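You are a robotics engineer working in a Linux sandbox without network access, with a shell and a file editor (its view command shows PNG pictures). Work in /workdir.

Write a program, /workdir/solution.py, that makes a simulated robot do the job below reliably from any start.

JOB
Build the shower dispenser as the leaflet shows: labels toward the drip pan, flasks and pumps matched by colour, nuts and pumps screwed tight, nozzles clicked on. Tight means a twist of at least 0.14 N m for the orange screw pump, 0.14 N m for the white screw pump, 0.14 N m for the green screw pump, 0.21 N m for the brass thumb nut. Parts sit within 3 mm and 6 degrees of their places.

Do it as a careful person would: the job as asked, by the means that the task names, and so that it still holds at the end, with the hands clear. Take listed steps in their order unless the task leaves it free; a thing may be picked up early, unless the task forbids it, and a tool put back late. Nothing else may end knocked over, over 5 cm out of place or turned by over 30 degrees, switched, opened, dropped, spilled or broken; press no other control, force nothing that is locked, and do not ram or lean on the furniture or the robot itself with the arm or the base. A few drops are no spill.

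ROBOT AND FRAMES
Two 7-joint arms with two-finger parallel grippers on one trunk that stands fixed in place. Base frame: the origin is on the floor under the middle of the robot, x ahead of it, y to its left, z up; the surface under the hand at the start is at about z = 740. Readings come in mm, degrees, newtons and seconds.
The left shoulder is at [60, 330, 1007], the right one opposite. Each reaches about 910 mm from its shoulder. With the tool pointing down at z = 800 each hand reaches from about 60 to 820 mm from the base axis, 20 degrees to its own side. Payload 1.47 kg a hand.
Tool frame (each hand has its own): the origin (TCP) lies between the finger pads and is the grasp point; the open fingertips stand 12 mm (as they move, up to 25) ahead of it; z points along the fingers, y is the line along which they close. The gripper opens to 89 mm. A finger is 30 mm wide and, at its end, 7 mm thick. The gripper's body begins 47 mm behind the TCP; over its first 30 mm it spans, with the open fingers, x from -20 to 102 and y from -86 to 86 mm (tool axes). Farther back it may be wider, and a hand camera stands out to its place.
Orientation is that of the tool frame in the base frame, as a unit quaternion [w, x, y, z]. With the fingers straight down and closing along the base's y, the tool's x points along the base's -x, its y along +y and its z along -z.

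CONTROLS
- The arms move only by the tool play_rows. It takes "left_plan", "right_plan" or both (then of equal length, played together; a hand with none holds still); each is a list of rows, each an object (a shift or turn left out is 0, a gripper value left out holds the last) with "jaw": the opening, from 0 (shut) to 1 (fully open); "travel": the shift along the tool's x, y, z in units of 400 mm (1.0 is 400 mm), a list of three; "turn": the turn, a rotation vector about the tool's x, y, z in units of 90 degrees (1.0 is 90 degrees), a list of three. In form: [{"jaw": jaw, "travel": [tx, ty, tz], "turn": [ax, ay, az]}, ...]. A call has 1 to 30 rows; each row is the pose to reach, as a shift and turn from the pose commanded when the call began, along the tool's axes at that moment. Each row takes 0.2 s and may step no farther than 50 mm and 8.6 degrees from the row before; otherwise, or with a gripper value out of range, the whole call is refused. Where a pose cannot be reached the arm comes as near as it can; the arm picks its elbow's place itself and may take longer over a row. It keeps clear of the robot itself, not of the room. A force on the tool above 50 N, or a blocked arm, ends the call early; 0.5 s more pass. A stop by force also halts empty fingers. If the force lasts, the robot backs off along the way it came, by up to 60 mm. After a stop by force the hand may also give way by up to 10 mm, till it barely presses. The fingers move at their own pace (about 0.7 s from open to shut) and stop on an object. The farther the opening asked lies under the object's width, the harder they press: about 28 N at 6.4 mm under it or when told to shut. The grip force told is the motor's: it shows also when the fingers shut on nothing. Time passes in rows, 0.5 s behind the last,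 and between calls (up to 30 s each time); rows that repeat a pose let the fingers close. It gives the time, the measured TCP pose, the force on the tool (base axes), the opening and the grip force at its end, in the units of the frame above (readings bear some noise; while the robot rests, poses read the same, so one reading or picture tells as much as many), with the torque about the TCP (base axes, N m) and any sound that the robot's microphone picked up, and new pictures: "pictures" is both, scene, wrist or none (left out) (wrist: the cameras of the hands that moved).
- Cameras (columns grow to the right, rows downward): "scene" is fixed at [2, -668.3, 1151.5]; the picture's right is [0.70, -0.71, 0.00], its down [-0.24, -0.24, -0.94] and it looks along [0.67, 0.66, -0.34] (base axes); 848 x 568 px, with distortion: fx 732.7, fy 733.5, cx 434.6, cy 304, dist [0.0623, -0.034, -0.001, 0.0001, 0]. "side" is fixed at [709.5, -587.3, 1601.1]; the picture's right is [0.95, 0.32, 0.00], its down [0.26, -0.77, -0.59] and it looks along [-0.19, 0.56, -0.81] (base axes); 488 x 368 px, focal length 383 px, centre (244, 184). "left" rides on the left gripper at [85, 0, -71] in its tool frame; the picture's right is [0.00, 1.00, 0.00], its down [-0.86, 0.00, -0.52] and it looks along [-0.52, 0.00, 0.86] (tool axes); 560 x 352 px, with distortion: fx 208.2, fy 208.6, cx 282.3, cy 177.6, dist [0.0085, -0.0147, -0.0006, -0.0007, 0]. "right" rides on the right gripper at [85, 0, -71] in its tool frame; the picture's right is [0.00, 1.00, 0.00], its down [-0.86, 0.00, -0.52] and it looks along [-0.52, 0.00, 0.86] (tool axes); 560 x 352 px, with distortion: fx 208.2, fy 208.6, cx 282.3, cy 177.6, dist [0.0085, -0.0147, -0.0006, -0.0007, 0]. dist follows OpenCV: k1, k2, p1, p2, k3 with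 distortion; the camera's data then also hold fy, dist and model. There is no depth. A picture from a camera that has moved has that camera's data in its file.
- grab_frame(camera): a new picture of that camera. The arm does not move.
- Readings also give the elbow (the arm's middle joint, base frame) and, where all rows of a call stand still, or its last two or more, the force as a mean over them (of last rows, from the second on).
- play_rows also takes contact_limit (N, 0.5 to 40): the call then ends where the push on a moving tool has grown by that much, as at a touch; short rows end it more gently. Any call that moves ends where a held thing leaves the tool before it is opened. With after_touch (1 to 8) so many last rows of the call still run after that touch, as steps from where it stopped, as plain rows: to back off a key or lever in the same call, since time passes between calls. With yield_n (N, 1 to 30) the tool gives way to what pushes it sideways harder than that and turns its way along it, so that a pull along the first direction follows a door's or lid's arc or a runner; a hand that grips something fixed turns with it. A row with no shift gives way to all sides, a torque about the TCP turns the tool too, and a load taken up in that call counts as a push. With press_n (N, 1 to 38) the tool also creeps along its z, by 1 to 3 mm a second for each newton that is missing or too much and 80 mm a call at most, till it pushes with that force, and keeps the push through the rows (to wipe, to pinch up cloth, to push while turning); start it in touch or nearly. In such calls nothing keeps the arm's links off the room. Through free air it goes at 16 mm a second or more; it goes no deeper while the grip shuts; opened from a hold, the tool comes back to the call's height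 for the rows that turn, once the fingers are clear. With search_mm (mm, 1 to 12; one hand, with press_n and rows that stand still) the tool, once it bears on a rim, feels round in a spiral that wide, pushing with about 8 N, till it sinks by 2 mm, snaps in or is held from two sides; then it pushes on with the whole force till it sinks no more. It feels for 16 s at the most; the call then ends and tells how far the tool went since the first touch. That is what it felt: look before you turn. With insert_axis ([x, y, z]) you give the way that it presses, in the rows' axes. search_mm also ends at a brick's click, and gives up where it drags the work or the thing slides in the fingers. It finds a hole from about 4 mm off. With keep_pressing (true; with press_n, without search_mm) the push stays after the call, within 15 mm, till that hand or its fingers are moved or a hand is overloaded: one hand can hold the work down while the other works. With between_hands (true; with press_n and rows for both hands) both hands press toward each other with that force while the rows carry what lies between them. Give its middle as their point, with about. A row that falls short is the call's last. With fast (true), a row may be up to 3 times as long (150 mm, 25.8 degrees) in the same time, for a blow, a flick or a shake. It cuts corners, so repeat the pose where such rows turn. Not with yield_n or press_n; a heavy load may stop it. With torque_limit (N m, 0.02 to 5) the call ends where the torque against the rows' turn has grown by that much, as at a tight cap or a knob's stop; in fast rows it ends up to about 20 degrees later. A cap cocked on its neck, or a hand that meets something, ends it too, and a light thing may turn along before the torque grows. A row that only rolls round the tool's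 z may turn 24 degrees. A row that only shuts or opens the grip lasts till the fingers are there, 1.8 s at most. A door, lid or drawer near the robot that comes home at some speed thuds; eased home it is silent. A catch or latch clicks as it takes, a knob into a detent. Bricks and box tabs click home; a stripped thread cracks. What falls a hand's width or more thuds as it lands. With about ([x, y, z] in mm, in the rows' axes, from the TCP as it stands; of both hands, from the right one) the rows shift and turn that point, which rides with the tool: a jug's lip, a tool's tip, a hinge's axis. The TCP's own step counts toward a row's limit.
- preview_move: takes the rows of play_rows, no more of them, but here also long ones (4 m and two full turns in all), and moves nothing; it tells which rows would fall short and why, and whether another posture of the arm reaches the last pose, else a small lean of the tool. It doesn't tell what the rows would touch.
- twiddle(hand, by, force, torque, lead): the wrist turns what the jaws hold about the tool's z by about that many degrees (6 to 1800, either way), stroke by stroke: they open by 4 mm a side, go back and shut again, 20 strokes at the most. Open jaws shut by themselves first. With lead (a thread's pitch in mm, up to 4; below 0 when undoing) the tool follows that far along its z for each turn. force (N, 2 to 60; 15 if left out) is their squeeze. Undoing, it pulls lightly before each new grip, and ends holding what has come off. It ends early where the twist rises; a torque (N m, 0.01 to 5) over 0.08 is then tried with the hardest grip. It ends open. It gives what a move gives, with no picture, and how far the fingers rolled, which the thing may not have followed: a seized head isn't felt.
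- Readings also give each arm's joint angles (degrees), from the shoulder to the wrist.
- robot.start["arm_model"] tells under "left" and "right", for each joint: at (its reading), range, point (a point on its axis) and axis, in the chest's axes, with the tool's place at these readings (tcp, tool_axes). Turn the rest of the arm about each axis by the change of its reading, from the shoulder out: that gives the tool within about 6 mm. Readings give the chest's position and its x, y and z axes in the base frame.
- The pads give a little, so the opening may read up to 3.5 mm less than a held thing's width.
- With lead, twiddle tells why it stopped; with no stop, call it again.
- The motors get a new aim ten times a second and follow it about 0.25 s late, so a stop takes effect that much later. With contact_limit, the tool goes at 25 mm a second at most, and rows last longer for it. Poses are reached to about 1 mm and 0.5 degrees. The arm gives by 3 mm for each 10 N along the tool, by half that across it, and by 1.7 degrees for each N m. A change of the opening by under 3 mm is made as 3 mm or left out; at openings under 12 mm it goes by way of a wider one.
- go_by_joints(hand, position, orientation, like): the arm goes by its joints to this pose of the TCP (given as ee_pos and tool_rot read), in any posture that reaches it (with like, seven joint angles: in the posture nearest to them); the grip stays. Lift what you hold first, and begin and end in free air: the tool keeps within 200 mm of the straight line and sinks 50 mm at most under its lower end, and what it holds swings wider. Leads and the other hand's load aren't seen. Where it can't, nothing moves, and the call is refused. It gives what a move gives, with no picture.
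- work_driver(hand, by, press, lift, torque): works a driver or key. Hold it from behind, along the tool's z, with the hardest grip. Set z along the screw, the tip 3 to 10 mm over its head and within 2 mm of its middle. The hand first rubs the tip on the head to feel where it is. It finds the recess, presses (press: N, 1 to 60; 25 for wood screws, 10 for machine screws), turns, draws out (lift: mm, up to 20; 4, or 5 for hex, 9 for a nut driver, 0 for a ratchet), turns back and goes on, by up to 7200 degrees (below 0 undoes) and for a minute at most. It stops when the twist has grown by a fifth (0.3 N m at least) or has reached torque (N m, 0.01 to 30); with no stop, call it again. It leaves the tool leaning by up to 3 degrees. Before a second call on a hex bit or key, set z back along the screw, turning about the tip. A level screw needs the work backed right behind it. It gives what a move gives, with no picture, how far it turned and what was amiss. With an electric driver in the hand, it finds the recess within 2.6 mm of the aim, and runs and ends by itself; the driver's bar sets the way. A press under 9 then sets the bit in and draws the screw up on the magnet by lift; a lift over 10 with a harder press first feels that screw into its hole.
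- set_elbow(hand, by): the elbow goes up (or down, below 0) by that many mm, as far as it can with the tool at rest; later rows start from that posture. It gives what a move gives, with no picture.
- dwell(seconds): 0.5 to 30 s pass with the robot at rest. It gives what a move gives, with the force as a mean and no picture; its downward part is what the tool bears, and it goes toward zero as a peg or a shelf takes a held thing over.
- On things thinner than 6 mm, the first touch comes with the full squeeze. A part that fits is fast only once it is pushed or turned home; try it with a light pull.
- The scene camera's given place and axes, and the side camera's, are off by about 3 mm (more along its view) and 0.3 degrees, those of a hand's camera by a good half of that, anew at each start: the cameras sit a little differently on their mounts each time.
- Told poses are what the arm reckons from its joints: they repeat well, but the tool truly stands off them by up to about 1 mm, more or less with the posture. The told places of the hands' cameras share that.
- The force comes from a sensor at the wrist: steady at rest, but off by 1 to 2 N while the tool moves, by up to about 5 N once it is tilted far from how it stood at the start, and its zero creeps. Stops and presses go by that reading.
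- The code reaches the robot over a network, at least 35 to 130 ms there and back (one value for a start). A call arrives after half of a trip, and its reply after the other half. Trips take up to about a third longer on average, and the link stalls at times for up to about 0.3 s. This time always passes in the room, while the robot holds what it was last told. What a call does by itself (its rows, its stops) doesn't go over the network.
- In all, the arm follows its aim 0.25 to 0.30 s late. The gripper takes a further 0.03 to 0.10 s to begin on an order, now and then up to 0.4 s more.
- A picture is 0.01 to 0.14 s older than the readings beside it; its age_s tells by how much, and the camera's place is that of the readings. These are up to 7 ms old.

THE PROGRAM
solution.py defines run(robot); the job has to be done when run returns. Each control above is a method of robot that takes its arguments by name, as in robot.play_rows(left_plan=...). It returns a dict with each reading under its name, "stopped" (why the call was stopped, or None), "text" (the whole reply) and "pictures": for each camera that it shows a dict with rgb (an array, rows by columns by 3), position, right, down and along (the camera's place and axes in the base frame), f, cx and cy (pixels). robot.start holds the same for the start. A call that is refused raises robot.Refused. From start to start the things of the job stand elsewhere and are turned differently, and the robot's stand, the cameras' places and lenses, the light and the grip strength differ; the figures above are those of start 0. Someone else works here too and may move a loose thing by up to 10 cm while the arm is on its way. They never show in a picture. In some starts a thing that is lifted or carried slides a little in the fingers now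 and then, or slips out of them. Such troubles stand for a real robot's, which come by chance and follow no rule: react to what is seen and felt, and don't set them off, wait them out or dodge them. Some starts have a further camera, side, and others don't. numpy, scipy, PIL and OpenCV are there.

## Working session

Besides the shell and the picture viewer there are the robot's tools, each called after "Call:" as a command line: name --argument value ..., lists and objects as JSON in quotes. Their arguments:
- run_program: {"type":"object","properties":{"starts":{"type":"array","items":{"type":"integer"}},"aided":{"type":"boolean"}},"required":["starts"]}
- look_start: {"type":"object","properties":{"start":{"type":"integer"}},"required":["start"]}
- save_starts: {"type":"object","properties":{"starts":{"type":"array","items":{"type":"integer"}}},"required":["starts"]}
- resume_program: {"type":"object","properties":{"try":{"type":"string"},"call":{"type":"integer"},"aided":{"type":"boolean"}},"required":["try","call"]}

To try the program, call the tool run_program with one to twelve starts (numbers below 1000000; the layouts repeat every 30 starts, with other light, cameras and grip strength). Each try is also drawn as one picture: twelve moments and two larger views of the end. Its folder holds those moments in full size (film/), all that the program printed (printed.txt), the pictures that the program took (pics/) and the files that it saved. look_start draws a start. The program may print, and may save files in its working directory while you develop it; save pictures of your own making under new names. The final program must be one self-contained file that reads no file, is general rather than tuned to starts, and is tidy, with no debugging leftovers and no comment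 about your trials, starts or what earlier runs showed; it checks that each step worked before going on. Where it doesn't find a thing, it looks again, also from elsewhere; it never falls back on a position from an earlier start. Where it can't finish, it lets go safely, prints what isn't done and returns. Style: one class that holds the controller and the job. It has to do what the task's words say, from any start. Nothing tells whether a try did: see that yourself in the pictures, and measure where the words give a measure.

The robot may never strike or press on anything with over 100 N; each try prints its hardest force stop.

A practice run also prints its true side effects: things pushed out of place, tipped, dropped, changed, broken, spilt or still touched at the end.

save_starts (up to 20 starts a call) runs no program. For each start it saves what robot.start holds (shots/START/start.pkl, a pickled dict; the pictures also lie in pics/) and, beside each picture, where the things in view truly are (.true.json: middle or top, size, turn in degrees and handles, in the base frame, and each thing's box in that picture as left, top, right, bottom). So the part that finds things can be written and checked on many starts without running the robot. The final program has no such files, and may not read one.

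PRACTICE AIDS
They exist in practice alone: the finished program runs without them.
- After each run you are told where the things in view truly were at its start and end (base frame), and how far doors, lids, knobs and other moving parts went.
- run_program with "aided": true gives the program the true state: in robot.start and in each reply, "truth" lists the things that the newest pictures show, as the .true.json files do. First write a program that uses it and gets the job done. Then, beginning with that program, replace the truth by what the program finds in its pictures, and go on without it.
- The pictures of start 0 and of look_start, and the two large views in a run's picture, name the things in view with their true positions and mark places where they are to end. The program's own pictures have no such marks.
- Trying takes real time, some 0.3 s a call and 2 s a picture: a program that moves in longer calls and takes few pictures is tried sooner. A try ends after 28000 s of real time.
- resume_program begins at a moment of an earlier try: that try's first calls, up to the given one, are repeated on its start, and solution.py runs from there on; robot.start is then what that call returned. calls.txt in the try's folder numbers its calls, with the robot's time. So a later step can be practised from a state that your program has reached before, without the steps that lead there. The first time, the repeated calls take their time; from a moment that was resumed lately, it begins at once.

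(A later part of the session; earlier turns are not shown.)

View /workdir/v/a.png

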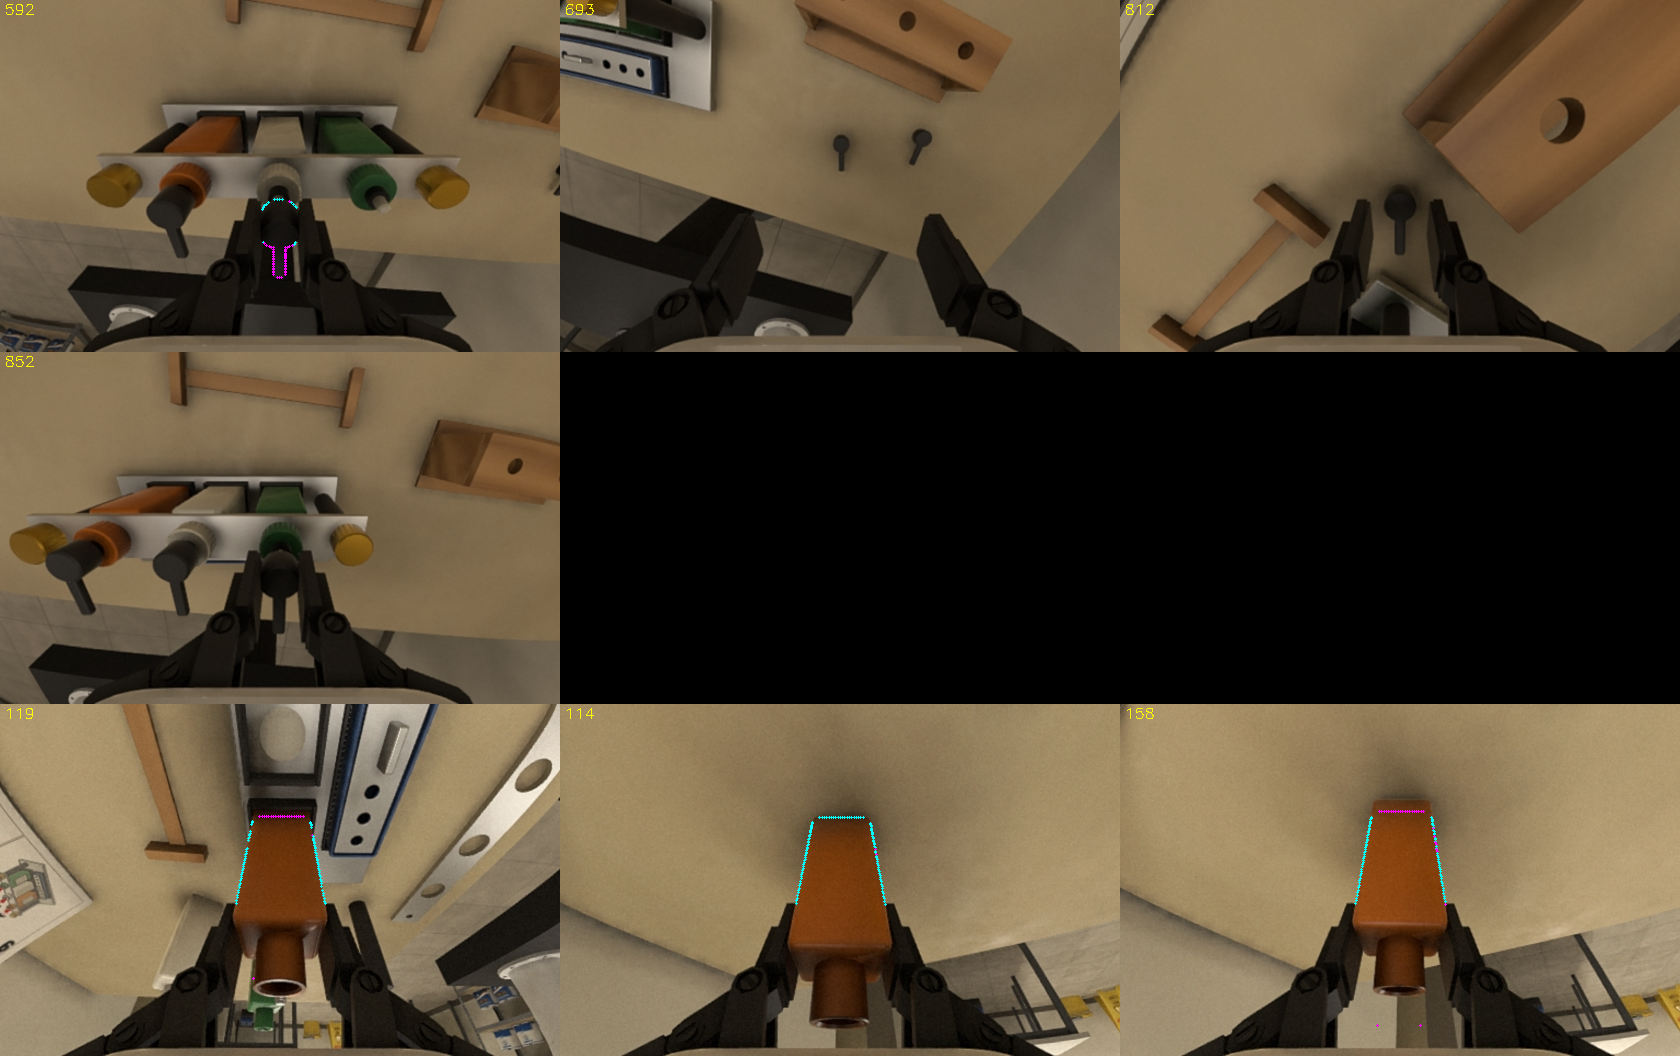

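```bash
cd /workdir && wc -l dev/*.py && cat dev/vis.py
```

```text
    13 dev/build.py
     9 dev/calls.py
    22 dev/e1.py
     9 dev/ed.py
   103 dev/geo.py
    48 dev/geofit.py
    55 dev/hook.py
    29 dev/io_.py
   724 dev/job.py
   428 dev/job_old.py
     9 dev/lay.py
    15 dev/mont.py
    46 dev/off.py
     9 dev/pics.py
     9 dev/q.py
    18 dev/q2.py
    22 dev/tsurvey.py
   367 dev/vis.py
   181 dev/vis2.py
    30 dev/x1.py
    75 dev/x2.py
    16 dev/x3.py
    44 dev/xlib.py
  2281 total
"""Builds the shower dispenser in the order of its leaflet.

The parts are found with the hand cameras: first by colour, then exactly by laying the edges
of their known shapes onto the pictures. Each part is looked at again before it is gripped,
in the hand, and in its place. Lengths are in mm, angles in degrees, poses are 4 x 4 matrices.
"""
import functools
import itertools
from types import SimpleNamespace as Record

import cv2
import numpy as np
from scipy import ndimage
from scipy.spatial.transform import Rotation

# ---------------------------------------------------------------------------------- poses

UP = np.array([0.0, 0.0, 1.0])


def pose(x=0.0, y=0.0, z=0.0, yaw=0.0):
    return twist([x, y, z, 0, 0, yaw])


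def twist(step):
    """The pose made of a shift and a rotation vector."""
    result = np.eye(4)
    result[:3, :3] = Rotation.from_rotvec(step[3:], degrees=True).as_matrix()
    result[:3, 3] = step[:3]
    return result


def step_of(frame):
    return np.r_[frame[:3, 3], Rotation.from_matrix(frame[:3, :3]).as_rotvec(degrees=True)]


def inverse(frame):
    return np.linalg.inv(frame)


def carry(frame, points):
    return np.asarray(points, float) @ frame[:3, :3].T + frame[:3, 3]


def unit(vectors):
    return vectors / (np.linalg.norm(vectors, axis=-1, keepdims=True) + 1e-12)


def wrap(angle, period=360):
    return (angle + period / 2) % period - period / 2


def yaw_of(frame):
    return np.degrees(np.arctan2(frame[1, 0], frame[0, 0]))


def tilt_of(frame):
    return np.degrees(np.arccos(np.clip(frame[2, 2], -1, 1)))


# --------------------------------------------------------------------------------- shapes
# A shape is a list of upright blocks and rods in the part's frame, whose origin is the middle
# of its foot. On the built dispenser x points from the drip pan to the flasks. Colours are
# given as ratios to the colour of the table.

COLOURS = {
    "black": (0.27, 0.29, 0.33), "steel": (1.1, 1.2, 1.42), "white": (1.05, 1.13, 1.27),
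    "blue": (0.3, 0.5, 1.0), "orange": (1.0, 0.58, 0.25), "green": (0.33, 0.66, 0.5),
    "brass": (1.0, 0.82, 0.25), "wood": (0.85, 0.68, 0.55), "hole": (0.16, 0.16, 0.16),
}
ROUND, MIDDLE, HALF, COLOUR, BEVEL = 0, slice(1, 4), slice(4, 7), slice(7, 10), 10
PLATE, FLASK_X, FLASK_PITCH, PAN_X, POST_Y = 12.0, 28.0, 68.0, -34.1, 122.0
SHOULDER, NECK_TOP, SLEEVE_TOP, POST_TOP, TUBE = 105.3, 127.0, 106.0, 138.0, 71.5
POCKETS = (FLASK_PITCH, 0, -FLASK_PITCH)


def block(x, y, low, high, depth, width, colour, bevel=0.0):
    return [(0, x, y, (low + high) / 2, depth / 2, width / 2, (high - low) / 2,
             *np.log(COLOURS[colour]), bevel)]


def rod(x, y, low, high, diameter, colour, bevel=0.0):
    return [(1, *block(x, y, low, high, diameter, diameter, colour, bevel)[0][1:])]


def spots(x, ys, height, diameter, colour="hole"):
    return sum((rod(x, y, height, height + 0.05, diameter, colour) for y in ys), [])


def walls(x, y, high, depth, width, wall, colour="black", low=PLATE):
    return sum((block(x + side * (depth + wall) / 2, y, low, high, wall, width + 2 * wall, colour)
                + block(x, y + side * (width + wall) / 2, low, high, depth, wall, colour)
                for side in (-1, 1)), [])


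def shape_of(kind, colour):
    posts = (-POST_Y, POST_Y)
    return np.array({
        "base": block(-0.8, 0, 0, PLATE, 125, 280, "steel", 1) + walls(PAN_X, 0, 17, 44, 172, 2.6)
        + sum((walls(FLASK_X, y, 25.4, 46, 46, 3.4) for y in POCKETS), [])
        + sum((rod(FLASK_X, y, PLATE, POST_TOP, 8.2, "steel") for y in posts), []),
        "pan": block(0, 0, 0, 3.6, 42, 170, "blue", 1.5) + walls(0, 0, 19.5, 37, 165, 2.3, "blue", 3.6),
        "grid": block(0, 0, 12.7, 14.7, 33, 161, "steel") + block(0, 0, 0, 12.7, 28, 150, "steel")
        + block(0, 0, 14.7, 30, 5.5, 26, "steel") + spots(0, (-68, -48, -28, 28, 48, 68), 14.7, 9.2),
        "flask": block(0, 0, 0, SHOULDER, 44, 44, colour, 4.5)
        + rod(0, 0, SHOULDER, NECK_TOP, 23.4, colour) + spots(0, [0], NECK_TOP, 17.4),
        "sleeve": rod(0, 0, 0, SLEEVE_TOP, 22, "black"),
        "yoke": block(0, 0, 0, 6, 38, 272, "steel") + spots(0, POCKETS, 6, 26) + spots(0, posts, 6, 8.8),
        "nut": rod(0, 0, 0, 20, 28, "brass", 1),
        "pump": rod(0, 0, 0, 18, 32.3, colour, 2.5) + rod(0, 0, 18, 24.5, 14.6, "black")
        + rod(0, 0, 24.5, 34.5, 8, "white") + rod(0, 0, -TUBE, 0, 5, "white"),
        "nozzle": rod(0, 0, 0, 18, 22.2, "black") + block(-25, 0, 11.5, 17, 30, 7.4, "black", 1),
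        "rack": block(0, 0, 0, 4, 60, 190, "wood") + block(0, 0, 73, 81.3, 44, 190, "wood")
        + block(0, 89, 4, 73, 44, 12, "wood") + block(0, -89, 4, 73, 44, 12, "wood"),
    }[kind], float)


def new_part(kind, colour, place):
    name = f"the {colour} {kind}" if kind in ("flask", "pump") else f"the {kind}"
    return Record(kind=kind, colour=colour, name=name, shape=shape_of(kind, colour), pose=place,
                  seat=None, lost=False, tried=[])


def corners_of(shape):
    return shape[:, None, MIDDLE] + shape[:, None, HALF] * list(itertools.product((-1, 1), repeat=3))


def middle_of(part):
    return carry(part.pose, part.shape[0, MIDDLE])


def fingertip(opening):
    """How far the fingertips stand ahead of the TCP: the fingers swing on 55 mm links."""
    return np.sqrt(55 ** 2 - (opening / 2 - 9) ** 2) - 30.0


@functools.lru_cache(64)
def gripper_shape(opening):
    """The fingers, then the body and the camera."""
    tip, pad = fingertip(opening), opening / 2
    fingers = [(0, pad + 3.5, tip - 39, tip, 30, 7, "black"),
               (0, pad + 9.5, tip - 39, tip - 7, 17, 7, "black"),
               (0, pad + 11, tip - 52, tip - 39, 31, 16, "black"),
               (0, pad / 2 + 26, -95, tip - 47, 32, pad + 32, "black")]
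    solids = [block(x, side * y, *rest) for x, y, *rest in fingers for side in (-1, 1)]
    solids += [block(0, 0, -160, -71, 76, 104, "steel"), block(70, 0, -115, -72, 66, 36, "black")]
    return np.array(sum(solids, []))


# ------------------------------------------------------------------------------- pictures

MOUNT = np.array([[0, -0.8556, -0.5176, 85], [1, 0, 0, 0], [0, -0.5176, 0.8556, -71], [0, 0, 0, 1]])
TONES = np.array([[0.2, 0.2, 0.2], [0.7, 0, -0.7], [-0.41, 0.82, -0.41]])
SAMPLE = 0.25  # pixels between the samples across an edge


def project(view, points):
    """Pixels of points given in the camera's frame."""
    lens = view.lens
    k1, k2, p1, p2, k3 = lens.get("dist", np.zeros(5))
    x, y = (np.clip(points[..., i] / np.maximum(points[..., 2], 1), -1.8, 1.8) for i in (0, 1))
    r = x * x + y * y
    scale = 1 + r * (k1 + r * (k2 + r * k3))
    u = lens["f"] * (x * scale + 2 * p1 * x * y + p2 * (r + 2 * x * x)) + lens["cx"]
    v = lens.get("fy", lens["f"]) * (y * scale + p1 * (r + 2 * y * y) + 2 * p2 * x * y) + lens["cy"]
    return np.stack([u, v], -1) - 0.5


def in_picture(view, points, border=3):
    pixels = project(view, points)
    size = np.array(view.image.shape[1::-1])
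    return (points[..., 2] > 25) & ((pixels > border) & (pixels < size - 1 - border)).all(-1)


def pick_pixels(image, pixels, smooth=cv2.INTER_LINEAR):
    return cv2.remap(image, pixels.astype(np.float32), None, smooth, borderMode=cv2.BORDER_REPLICATE)


def cast(things, eye, rays):
    """Depth, colour and (thing, solid) number of what rays from the eye meet first."""
    depth, colour = np.full(len(rays), 1e9), np.zeros((len(rays), 3))
    owner = np.full((len(rays), 2), -1)
    for number, thing in enumerate(things):
        shape, local = thing.shape, inverse(thing.pose)
        start, half = carry(local, eye) - shape[:, MIDDLE], shape[:, HALF]
        way = rays @ local[:3, :3].T + 1e-9
        along = -way @ start.T
        near = np.flatnonzero(((start ** 2).sum(1) - along ** 2 < (half ** 2).sum(1)).any(1))
        if not len(near):
            continue
        way = way[near, None]
        walls_at = np.sort([(-half - start) / way, (half - start) / way], axis=0)
        a, b = (way[..., :2] ** 2).sum(-1), (way[..., :2] * start[:, :2]).sum(-1)
        root = np.sqrt(np.maximum(b * b - a * ((start[:, :2] ** 2).sum(-1) - half[:, 0] ** 2), 0))
        is_rod = shape[:, ROUND] > 0
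        enter = np.maximum(walls_at[0, ..., 2], np.where(is_rod, (-b - root) / a, walls_at[0, ..., :2].max(-1)))
        leave = np.minimum(walls_at[1, ..., 2], np.where(is_rod, (-b + root) / a, walls_at[1, ..., :2].min(-1)))
        hits = np.where((enter < leave) & (enter > 0), enter, np.inf)
        first = hits.min(1) < depth[near]
        solid, near = hits.argmin(1)[first], near[first]
        depth[near], colour[near] = hits.min(1)[first], shape[solid, COLOUR]
        owner[near, 0], owner[near, 1] = number, solid
    return depth, colour, owner


def edge_points(shape, eye, spacing):
    """Solid number, place (in half sizes) and direction of points along a shape's edges."""
    found = []
    for number, solid in enumerate(shape):
        half, lines = solid[HALF], []
        if solid[ROUND]:
            angle = np.linspace(0, 2 * np.pi, max(12, int(2 * np.pi * half[0] / spacing)), endpoint=False)
            cos, sin, zero = np.cos(angle), np.sin(angle), 0 * angle
            for level in (-1, 1) if half[2] > 0.5 else (1,):
                found.append(np.c_[zero + number, cos, sin, zero + level, -sin, cos, zero])
            x, y = eye[:2] - solid[1:3]
            if np.hypot(x, y) > 1.05 * half[0]:
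                rims = np.arctan2(y, x) + np.array([-1, 1]) * np.arccos(half[0] / np.hypot(x, y))
                lines = [(2, (np.cos(rim), np.sin(rim), 0)) for rim in rims]
        else:
            lines = [(axis, np.insert(corner, axis, 0))
                     for axis in range(3) for corner in itertools.product((-1, 1), repeat=2)]
        for axis, middle in lines:
            count = int(2 * (half[axis] - solid[BEVEL]) / spacing)
            line = np.tile(np.r_[number, middle, np.eye(3)[axis]], (count, 1))
            line[:, 1 + axis] = ((2 * np.arange(count) + 1 - count) * spacing / 2) / half[axis]
            found.append(line)
    found = np.vstack(found)
    return found[:, 0].astype(int), found[:, 1:4], found[:, 4:]


def scenery(view, part, others):
    """The part, and after it all that may hide it in the view."""
    hand = Record(shape=gripper_shape(view.opening), pose=view.tool)
    return [part, hand] + [other for other in others if other is not part]


def trace(view, part, others, span):
    """Looks for the part's visible edges within span pixels of where its pose puts them.

    For each edge point it gives the strength of the edges found across it, where the strongest
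    lies, and by how many pixels the point moves for a shift or turn of the part.
    """
    camera = view.tool @ view.mount
    local = inverse(camera) @ part.pose
    eye = inverse(local)[:3, 3]
    spacing = np.clip(np.linalg.norm(eye - part.shape[0, MIDDLE]) / 80, 1.2, 5)
    number, place, tangent = edge_points(part.shape, eye, spacing)
    solid = part.shape[number]
    point = solid[:, MIDDLE] + place * solid[:, HALF]
    outward, ray = place * (1 - abs(tangent)), unit(point - eye)
    outward[solid[:, ROUND] > 0] = place[solid[:, ROUND] > 0]
    normal = np.cross(ray, tangent)
    keep = in_picture(view, carry(local, point)) & (np.linalg.norm(normal, axis=1) > 0.25)
    normal = unit(normal) * np.sign((normal * outward).sum(1, keepdims=True) + 1e-9)

    # An edge counts where the model shows one clear change of colour, away from the fingers.
    things = scenery(view, part, others)
    rays = unit(ray + np.array([-0.001, 0.001, -0.011, 0.011])[:, None, None] * normal)
    depth, colour, owner = (found.reshape(4, len(ray), -1) for found in
                            cast(things, camera[:3, 3], rays.reshape(-1, 3) @ part.pose[:3, :3].T))
    change = (colour[1] - colour[0]) @ TONES.T
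    keep &= (owner[0, :, 0] == 0) & (owner[0, :, 1] == number) & (depth[1, :, 0] > depth[0, :, 0] - 4)
    keep &= (np.linalg.norm(change, axis=1) > 0.05) & (abs(colour[:2] - colour[2:]).sum((0, 2)) < 0.01)
    keep &= owner[3, :, 0] != 1
    if not keep.any():
        return None
    bevel = solid[:, [BEVEL]] * ((solid[:, [ROUND]] == 0) | (tangent[:, 2:] == 0))
    point += bevel * (normal - outward) * ((normal * outward).min(1, keepdims=True) > -0.05)
    point, tangent, normal, change = point[keep], tangent[keep], normal[keep], change[keep]

    pixel = project(view, carry(local, point))
    moves = np.stack([project(view, carry(local, point + 0.1 * axis)) - pixel for axis in np.eye(3)], -1) * 10
    across = unit(np.einsum("nij,nj->ni", moves, tangent)[:, ::-1] * [-1, 1])
    slope = np.einsum("ni,nij->nj", across, moves)
    side = np.sign((slope * normal).sum(1, keepdims=True))
    across, slope = across * side, slope * side

    offsets = np.arange(-span - 1, span + 1.01, SAMPLE)
    profile = pick_pixels(view.image, pixel[:, None] + offsets[:, None] * across[:, None], cv2.INTER_CUBIC)
    tones = np.log(profile.clip(0) + 8) @ TONES.T
    rise = np.linalg.norm(profile[:, 8:] - profile[:, :-8], axis=-1)
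    likeness = (unit(tones[:, 8:] - tones[:, :-8]) * unit(change)[:, None]).sum(-1).clip(0)
    before, here, after = rise[:, :-2], rise[:, 1:-1], rise[:, 2:]
    strength = (here * likeness[:, 1:-1]) * ((here > before) & (here >= after))
    offset = offsets[5:-5] + SAMPLE * (0.5 * (before - after) / np.minimum(before - 2 * here + after, -1e-6))
    best = np.arange(len(point)), (strength * (1 - 0.5 * (offsets[5:-5] / span) ** 2)).argmax(1)
    strength = strength ** 2 / (strength ** 2 + 14 ** 2)
    return Record(strength=strength, offset=offset[best].clip(-span, span), weight=strength[best],
                  lever=np.c_[slope, np.radians(np.cross(point, slope))], pixel=pixel)


def sweep(strength, lever):
    """The step, within two units of each freedom, that brings the most edge points onto edges."""
    chance = np.random.default_rng(0)
    best, rows = np.zeros(lever.shape[1]), np.arange(len(lever))
    for size, blur in ((2.0, 1.6), (0.7, 1.0), (0.25, 0.6)):
        gain = ndimage.gaussian_filter1d(strength, blur / SAMPLE, axis=1, mode="constant") * blur / SAMPLE * 2.5
        gain = np.pad(gain.clip(0, 1), ((0, 0), (1, 1)))
        steps = best + size * chance.uniform(-1, 1, (1500, len(best))) * (np.arange(1500) > 0)[:, None]
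        column = np.rint(steps @ lever.T / SAMPLE + (gain.shape[1] - 1) / 2).astype(int)
        score = gain[rows, column.clip(0, gain.shape[1] - 1)].mean(1) - 0.003 * (steps ** 2).sum(1)
        best = steps[score.argmax()]
    return best


def settle(lever, offset, weight, taken, slack):
    """A robust least squares step; the steps taken so far are pulled gently back to zero."""
    step = np.zeros(len(taken))
    for _ in range(8):
        trust = weight / (1 + ((offset - lever @ step) / slack) ** 2) ** 2
        step = np.linalg.solve(lever.T @ (lever * trust[:, None]) + np.eye(len(taken)),
                               lever.T @ (trust * offset) - taken)
    return step


def gather(traces, name):
    return np.concatenate([getattr(found, name) for found in traces])


def fit(part, views, others, freedoms):
    """Moves the part's pose onto its edges in the views and tells how well it fits, 0 to 1.

    Each row of freedoms is a shift and turn in the part's frame, as large as is likely.
    """
    freedoms = np.atleast_2d(freedoms).astype(float)
    freedoms = freedoms[abs(freedoms).sum(1) > 0]
    start, taken, span = part.pose, np.zeros(len(freedoms)), 2
    for stage in ("size", "sweep", 3, 2, 1.5):
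        traces = [found for view in views if (found := trace(view, part, others, span))]
        if sum(len(found.offset) for found in traces) < 12:
            part.pose = start
            return 0.0
        lever, offset, weight = gather(traces, "lever") @ freedoms.T, gather(traces, "offset"), gather(traces, "weight")
        if stage == "size":
            span = int(np.clip(2 * np.percentile(np.linalg.norm(lever, axis=1), 80) + 2, 3, 30))
            continue
        if stage == "sweep":
            thin = slice(None, None, 1 + len(lever) // 500)
            step, span = sweep(gather(traces, "strength")[thin], lever[thin]), 3
        else:
            step, span = settle(lever, offset, weight, taken, stage / 2), 2
        taken += step
        part.pose = start @ twist(taken @ freedoms)
    return float(np.mean(weight * (abs(offset - lever @ step) < 0.9)))


def calibrate(views, base, others):
    """Where one hand's camera truly sits, from its views of the base."""
    loose, base_loose = np.diag([3, 3, 3, 0.25, 0.25, 0.25]), np.diag([3, 3, 0.05, 0.02, 0.02, 1])
    taken, start, to_camera = np.zeros(12), base.pose, pose(*MOUNT[:3, 3])
    for span in (7, 5, 3, 2, 1.5):
        rows = []
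        for view in views:
            if found := trace(view, base, others, span):
                frame = inverse(base.pose) @ view.tool @ to_camera
                slope = found.lever[:, :3]
                turn = found.lever[:, 3:] - np.radians(np.cross(frame[:3, 3], slope))
                found.lever = np.c_[-np.c_[slope @ frame[:3, :3], turn @ frame[:3, :3]] @ loose,
                                    found.lever @ base_loose]
                rows.append(found)
        taken += settle(gather(rows, "lever"), gather(rows, "offset"), gather(rows, "weight"), taken, span / 2)
        base.pose = start @ twist(taken[6:] @ base_loose)
        mount = to_camera @ twist(taken[:6] @ loose) @ inverse(to_camera) @ MOUNT
        for view in views:
            view.mount, view.layers = mount, {}
    return mount
```

```bash
cd /workdir && cat dev/vis2.py && cat dev/hook.py dev/build.py
```

```text
# ------------------------------------------------------------------------ search by colour

TABLE_Z, CELL = 740.0, 2.5
AREA = np.stack(np.meshgrid(np.arange(320, 890, CELL), np.arange(-600, 600, CELL), indexing="ij"), -1)
# Per kind: the heights at which its outline is looked for, and the period of its symmetry.
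OUTLINES = {
    "base": ([15], 360), "pan": ([2, 18], 180), "grid": ([14], 180), "yoke": ([5], 180),
    "flask": ([15, 60, 100], 90), "sleeve": ([10, 50, 100], 0), "nut": ([12], 0),
    "pump": ([12], 0), "nozzle": ([14], 360),
}


def table_colours(view):
    """Brightness, redness and yellowness of all pixels, and of those where the table should be."""
    floor = np.c_[AREA[30:190:2, ::2].reshape(-1, 2), np.full(80 * 240, TABLE_Z)]
    floor = carry(inverse(view.tool @ view.mount), floor)
    tones = np.log(view.image.clip(0) + 4) @ np.float32([[1 / 3, 1, 0], [1 / 3, -1, 1], [1 / 3, 0, -1]])
    table = pick_pixels(tones, project(view, floor[in_picture(view, floor)])[None])[0]
    return tones, table[table[:, 0] >= np.percentile(table[:, 0], 30)]


def table_tint(views):
    return np.median([np.median(table_colours(view)[1][:, 1:], axis=0) for view in views], axis=0)


def colour_masks(view):
    """Which pixels show which colour, and under None which are not hidden by the hand."""
    if view.masks is None:
        tones, table = table_colours(view)
        likest = np.argsort(np.linalg.norm(table[:, 1:] - view.tint, axis=1))[:1 + len(table) // 5]
        light, u, v = np.moveaxis(tones - [np.median(table[likest, 0]), *view.tint], -1, 0)
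        pale = (light > -0.6) & (-0.2 < u) & (-0.3 < v) & (u + v < -0.085)
        free = np.ones(light.shape, np.uint8)
        free[-22:] = 0
        fingers = gripper_shape(view.opening)[:8].copy()
        fingers[:, HALF] += 2
        for outline in project(view, carry(inverse(view.mount), corners_of(fingers))):
            cv2.fillConvexPoly(free, cv2.convexHull(outline.astype(np.int32)), 0)
        masks = {"black": (light < -0.65) & (abs(u) < 0.25) & (abs(v) < 0.35), "steel": pale, "white": pale,
                 "orange": (u > 0.33) & (v > 0.25), "brass": (0 < u) & (u < 0.33) & (v > 0.45),
                 "green": (u < -0.3) & (v > -0.08), "blue": (u < -0.2) & (v < -0.25), None: free}
        view.masks = {name: (mask * free).astype(np.float32) for name, mask in masks.items()}
    return view.masks


def colour_layer(views, colour, height):
    """For each cell of a level plane, the share of the views that show the colour there."""
    total, votes = 0.0, 1e-6
    for view in views:
        if height not in view.layers:
            points = carry(inverse(view.tool @ view.mount), np.dstack([AREA, np.full(AREA.shape[:2], height)]))
            pixels = project(view, points).astype(np.float32)
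            weight = in_picture(view, points) * (300 / np.linalg.norm(points, axis=-1).clip(200)) ** 3
            view.layers[height] = pixels, weight.astype(np.float32)
        pixels, weight = view.layers[height]
        masks = colour_masks(view)
        total = total + weight * pick_pixels(masks[colour], pixels)
        votes = votes + weight * pick_pixels(masks[None], pixels)
    return (total / (votes + 0.05)).astype(np.float32)


def distance_to(shape, points):
    """Distance of points in a shape's frame from its surface, below zero inside."""
    away = abs(points[..., None, :] - shape[:, MIDDLE])
    out = away - shape[:, HALF]
    radial = np.hypot(away[..., 0], away[..., 1]) - shape[:, 4]
    out[..., :2] = np.where(shape[:, [ROUND]] > 0, np.stack([radial, 0 * radial - 1e3], -1), out[..., :2])
    return (np.linalg.norm(out.clip(0), axis=-1) + out.max(-1).clip(None, 0)).min(-1)


def likely_places(part, views, foot, taken, count):
    """Upright poses at which the part's colour has the part's outline, the best first."""
    heights, period = OUTLINES[part.kind]
    solids = part.shape[(part.shape[:, COLOUR] == np.log(COLOURS[part.colour])).all(1)].copy()
    size = int(np.linalg.norm(abs(solids[:, 1:3]) + solids[:, 4:6], axis=1).max() / CELL) + 5
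    cells = np.stack(np.meshgrid(*[np.arange(-size, size + 1) * CELL] * 2, [0], indexing="ij"), -1)[:, :, 0]
    layer = np.mean([colour_layer(views, part.colour, TABLE_Z + foot + height) for height in heights], 0)
    solids = solids[abs(solids[:, 3] - heights[0]) <= solids[:, 6]]
    solids[:, 6] = 1e3
    yaws = np.arange(-period / 2, period / 2, 5 if size > 30 else 15) if period else np.zeros(1)
    scores = []
    for yaw in yaws:
        gap = distance_to(solids, carry(pose(yaw=-yaw), cells))
        inside, around = gap < 0.5, (gap > 3) & (gap < 11)
        scores.append(cv2.filter2D(layer, -1, (inside / inside.sum() - around / around.sum()).astype(np.float32)))
    score, turn = np.max(scores, 0), yaws[np.argmax(scores, 0)]
    for other in taken:
        points = carry(inverse(other.pose), np.dstack([AREA, np.full(score.shape, TABLE_Z)]))
        low, high = (other.shape[0, MIDDLE] + side * (other.shape[0, HALF] + 6) for side in (-1, 1))
        score[((points > low) & (points < high))[..., :2].all(-1)] = 0
    places = []
    while len(places) < count and score.max() > 0.12:
        cell = np.unravel_index(score.argmax(), score.shape)
        places.append((float(score[cell]), pose(*AREA[cell], TABLE_Z + foot, turn[cell])))
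        score[np.linalg.norm(AREA - AREA[cell], axis=-1) < 22 + size * CELL / 4] = 0
    return places


def on_table(part, shift=4.0):
    """The freedoms of a part that stands upright."""
    length = np.linalg.norm(abs(part.shape[:, 1:3]) + part.shape[:, 4:6], axis=1).max()
    return np.diag([shift, shift, 0, 0, 0, min(12, 70 * shift / length) if OUTLINES[part.kind][1] else 0])


def views_of(part, views, count):
    """The views that show the part from nearest."""
    def distance(view):
        middle = carry(inverse(view.tool @ view.mount) @ part.pose, part.shape[0, MIDDLE])
        if not in_picture(view, middle, 12):
            return 1e9
        free = pick_pixels(colour_masks(view)[None], project(view, middle)[None, None]).item()
        return np.linalg.norm(middle) + 300 * (1 - free)
    return [view for view in sorted(views, key=distance)[:count] if distance(view) < 1e9]


def colour_share(part, views, others):
    """The share of the part's visible surface that shows its colour (nan if it is hidden)."""
    own = (part.shape[:, COLOUR] == np.log(COLOURS[part.colour])).all(1)
    spread = np.random.default_rng(0).uniform(-0.8, 0.8, (120, 1, 3))
    points = carry(part.pose, (part.shape[own, MIDDLE] + spread * part.shape[own, HALF]).reshape(-1, 3))
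    shown = []
    for view in views:
        camera = view.tool @ view.mount
        local = carry(inverse(camera), points)
        owner = cast(scenery(view, part, others), camera[:3, 3], unit(points - camera[:3, 3]))[2]
        masks, pixels = colour_masks(view), project(view, local)[None]
        seen = in_picture(view, local) & (owner[:, 0] == 0) & (pick_pixels(masks[None], pixels)[0] > 0.9)
        shown += list(pick_pixels(masks[part.colour], pixels)[0][seen][own[owner[seen, 1]]])
    return np.mean(shown) if len(shown) > 0.25 * len(points) else np.nan


def search(part, views, others, foot=0.0):
    """Looks for the part all over the table; gives it the best pose and tells how well that fits."""
    places, best = likely_places(part, views, foot, others, 3), (0.0, 0.0, part.pose)
    for (score, place), turn in itertools.product(places, (0, 30, 60) if part.kind == "flask" else [0]):
        if score > 0.5 * places[0][0]:
            part.pose = place @ pose(yaw=turn)
            quality = fit(part, views_of(part, views, 4), others, on_table(part))
            best = max(best, (quality * score, quality, part.pose), key=lambda found: found[0])
    part.pose = best[2]
    return best[1]


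def label_marks(flask, views, others):
    """For each side of the flask, how much print the views show on it (nan where none sees it)."""
    across, height = np.meshgrid(np.arange(-13, 13.1, 1.0), np.arange(30, 90.1, 1.0))
    marks = []
    for side in range(4):
        face, found = flask.pose @ pose(yaw=90 * side), []
        points = carry(face, np.dstack([0 * across - 22, across, height]))
        for view in views:
            camera = view.tool @ view.mount
            rays = points - camera[:3, 3]
            local = carry(inverse(camera), points)
            sharpness = unit(rays[30, 13]) @ face[:3, 0] / np.linalg.norm(rays[30, 13])
            if sharpness > 1 / 900 and in_picture(view, local).all():
                owner = cast(scenery(view, flask, others), camera[:3, 3], unit(rays.reshape(-1, 3)))[2]
                seen = owner[:, 0].reshape(height.shape) == 0
                rows = ndimage.binary_erosion(seen[:, 4:-4].all(1), iterations=3, border_value=1)
                if rows.mean() > 0.6:
                    shade = np.log(pick_pixels(view.image, project(view, local))[:, 7:-7].mean((1, 2)) + 4)
                    found.append((sharpness, np.std((shade - ndimage.gaussian_filter1d(shade, 5, mode="nearest"))[rows])))
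        marks.append(max(found)[1] if found else np.nan)
    return np.array(marks)


def pocket_colours(base, views):
    """Which flask belongs in which pocket, by the coloured dots on the pockets' floors."""
    dot = np.stack(np.meshgrid(np.arange(-10, 11, 2), np.arange(-10, 11, 2), [PLATE]), -1).reshape(1, -1, 3)

    def shown(colour, y):
        points = carry(base.pose @ pose(FLASK_X, y), dot)
        return sum(pick_pixels(colour_masks(view)[colour],
                               project(view, carry(inverse(view.tool @ view.mount), points))).mean()
                   for view in views_of(base, views, 4)) * (colour != "white")

    order = max(itertools.permutations(("orange", "white", "green")),
                key=lambda colours: sum(map(shown, colours, POCKETS)))
    return dict(zip(order, POCKETS))


# ---- dev only
import pickle, base64, traceback, time, zlib
np.set_printoptions(suppress=True, linewidth=200, precision=2)
DEV = True; NOTES = []; TAP = None
def note(*a): NOTES.append(f'[{TAP.n0 + len(TAP.log)}] ' + ' '.join(str(x) for x in a))
_print = print
def print(*a): note('!!', *a); _print(f'[{TAP.n0 + len(TAP.log)}]', *a)
def show(f):
    s = step_of(f); return '(%.1f %.1f %.1f|%.1f %.1f %.1f)' % tuple(s)
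def extra(r):
    return ' | '.join(l[:400] for l in r['text'].split('\n') if l and not l.startswith(('left_', 'right_', 'chest', 'clock', 'left joints', 'right joints')))
class Tap:
    def __init__(s, robot): s.r, s.start, s.log, s.n0 = robot, robot.start, [], 0
    def __getattr__(s, n):
        f = getattr(s.r, n)
        if not callable(f) or n == 'Refused': return f
        def g(**k):
            r = f(**k); d = dict(r)
            d['pictures'] = {h: {**p, 'rgb': cv2.imencode('.png', np.asarray(p['rgb']))[1]} for h, p in r.get('pictures', {}).items()}
            s.log.append((n, k, d)); return r
        return g
FITS = []; _fit = fit
def fit(part, views, others, freedoms):
    before = part.pose; q = _fit(part, views, others, freedoms)
    FITS.append((TAP.n0 + len(TAP.log), part.kind, part.colour, before, part.pose, q, [(v.call, v.mount) for v in views], [(o.kind, o.colour, o.pose) for o in others if o is not part], freedoms))
    return q
_look = Builder.look
def look(self):
    v = _look(self); v.call = TAP.n0 + len(TAP.log) - 1; return v
Builder.look = look
def run(robot):
    global TAP
    tap = TAP = Tap(robot); b = Builder(tap); first = 0; cps = {}
    def cp(i): cps[i] = pickle.dumps((i, tap.n0 + len(tap.log), {k: v for k, v in b.__dict__.items() if k not in ('robot', 'now')}))
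    try:
        if STATE:
            first, tap.n0, st = pickle.loads(zlib.decompress(base64.b64decode(STATE))); b.__dict__.update(st)
        else:
            b.survey()
        if EXTRA: exec(EXTRA, globals(), dict(b=b, robot=tap, cp=cp))
        for i, step in enumerate(b.steps()):
            if i < first: continue
            cp(i)
            if i >= LAST: break
            note(f'== step {i} {step[0]} {step[1]} t={b.now.get("clock")} cpu={time.process_time():.0f}')
            if not b.install(*step): print('FAILED step', i); break
        else:
            b.park(); print('all done')
    except Exception:
        note(traceback.format_exc()); print(traceback.format_exc()[-160:])
    cp(200)
    open('notes.txt', 'w').write('\n'.join(NOTES) + '\n')
    pickle.dump(cps, open('cps.pkl', 'wb')); pickle.dump((tap.log, FITS, tap.n0), open('log.pkl', 'wb'))
# build.py [final] [from=RUN:STEP] [last=N] [extra=FILE]
import sys,pickle,base64,zlib,glob
a=dict(x.split('=') if '=' in x else (x,1) for x in sys.argv[1:])
s=''.join(open('/workdir/dev/'+f).read() for f in('vis.py','vis2.py','job.py'))
if 'final' in a:
    s=''.join(l for l in s.splitlines(True) if not l.rstrip().endswith('# dev'))
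else:
    st=''
    if 'from' in a:
        r,i=a['from'].split(':');d=glob.glob(f'/workdir/runs/{r}')[0];c=pickle.load(open(d+'/cps.pkl','rb'))[int(i)]
        st=base64.b64encode(zlib.compress(c)).decode();print('resume',d,'call',pickle.loads(c)[1])
    s+=open('/workdir/dev/hook.py').read()+f"STATE={st!r}\nLAST={a.get('last',99)}\nEXTRA={open(a['extra']).read() if 'extra' in a else ''!r}\n"
open('/workdir/solution.py','w').write(s);compile(s,'s','exec')
```

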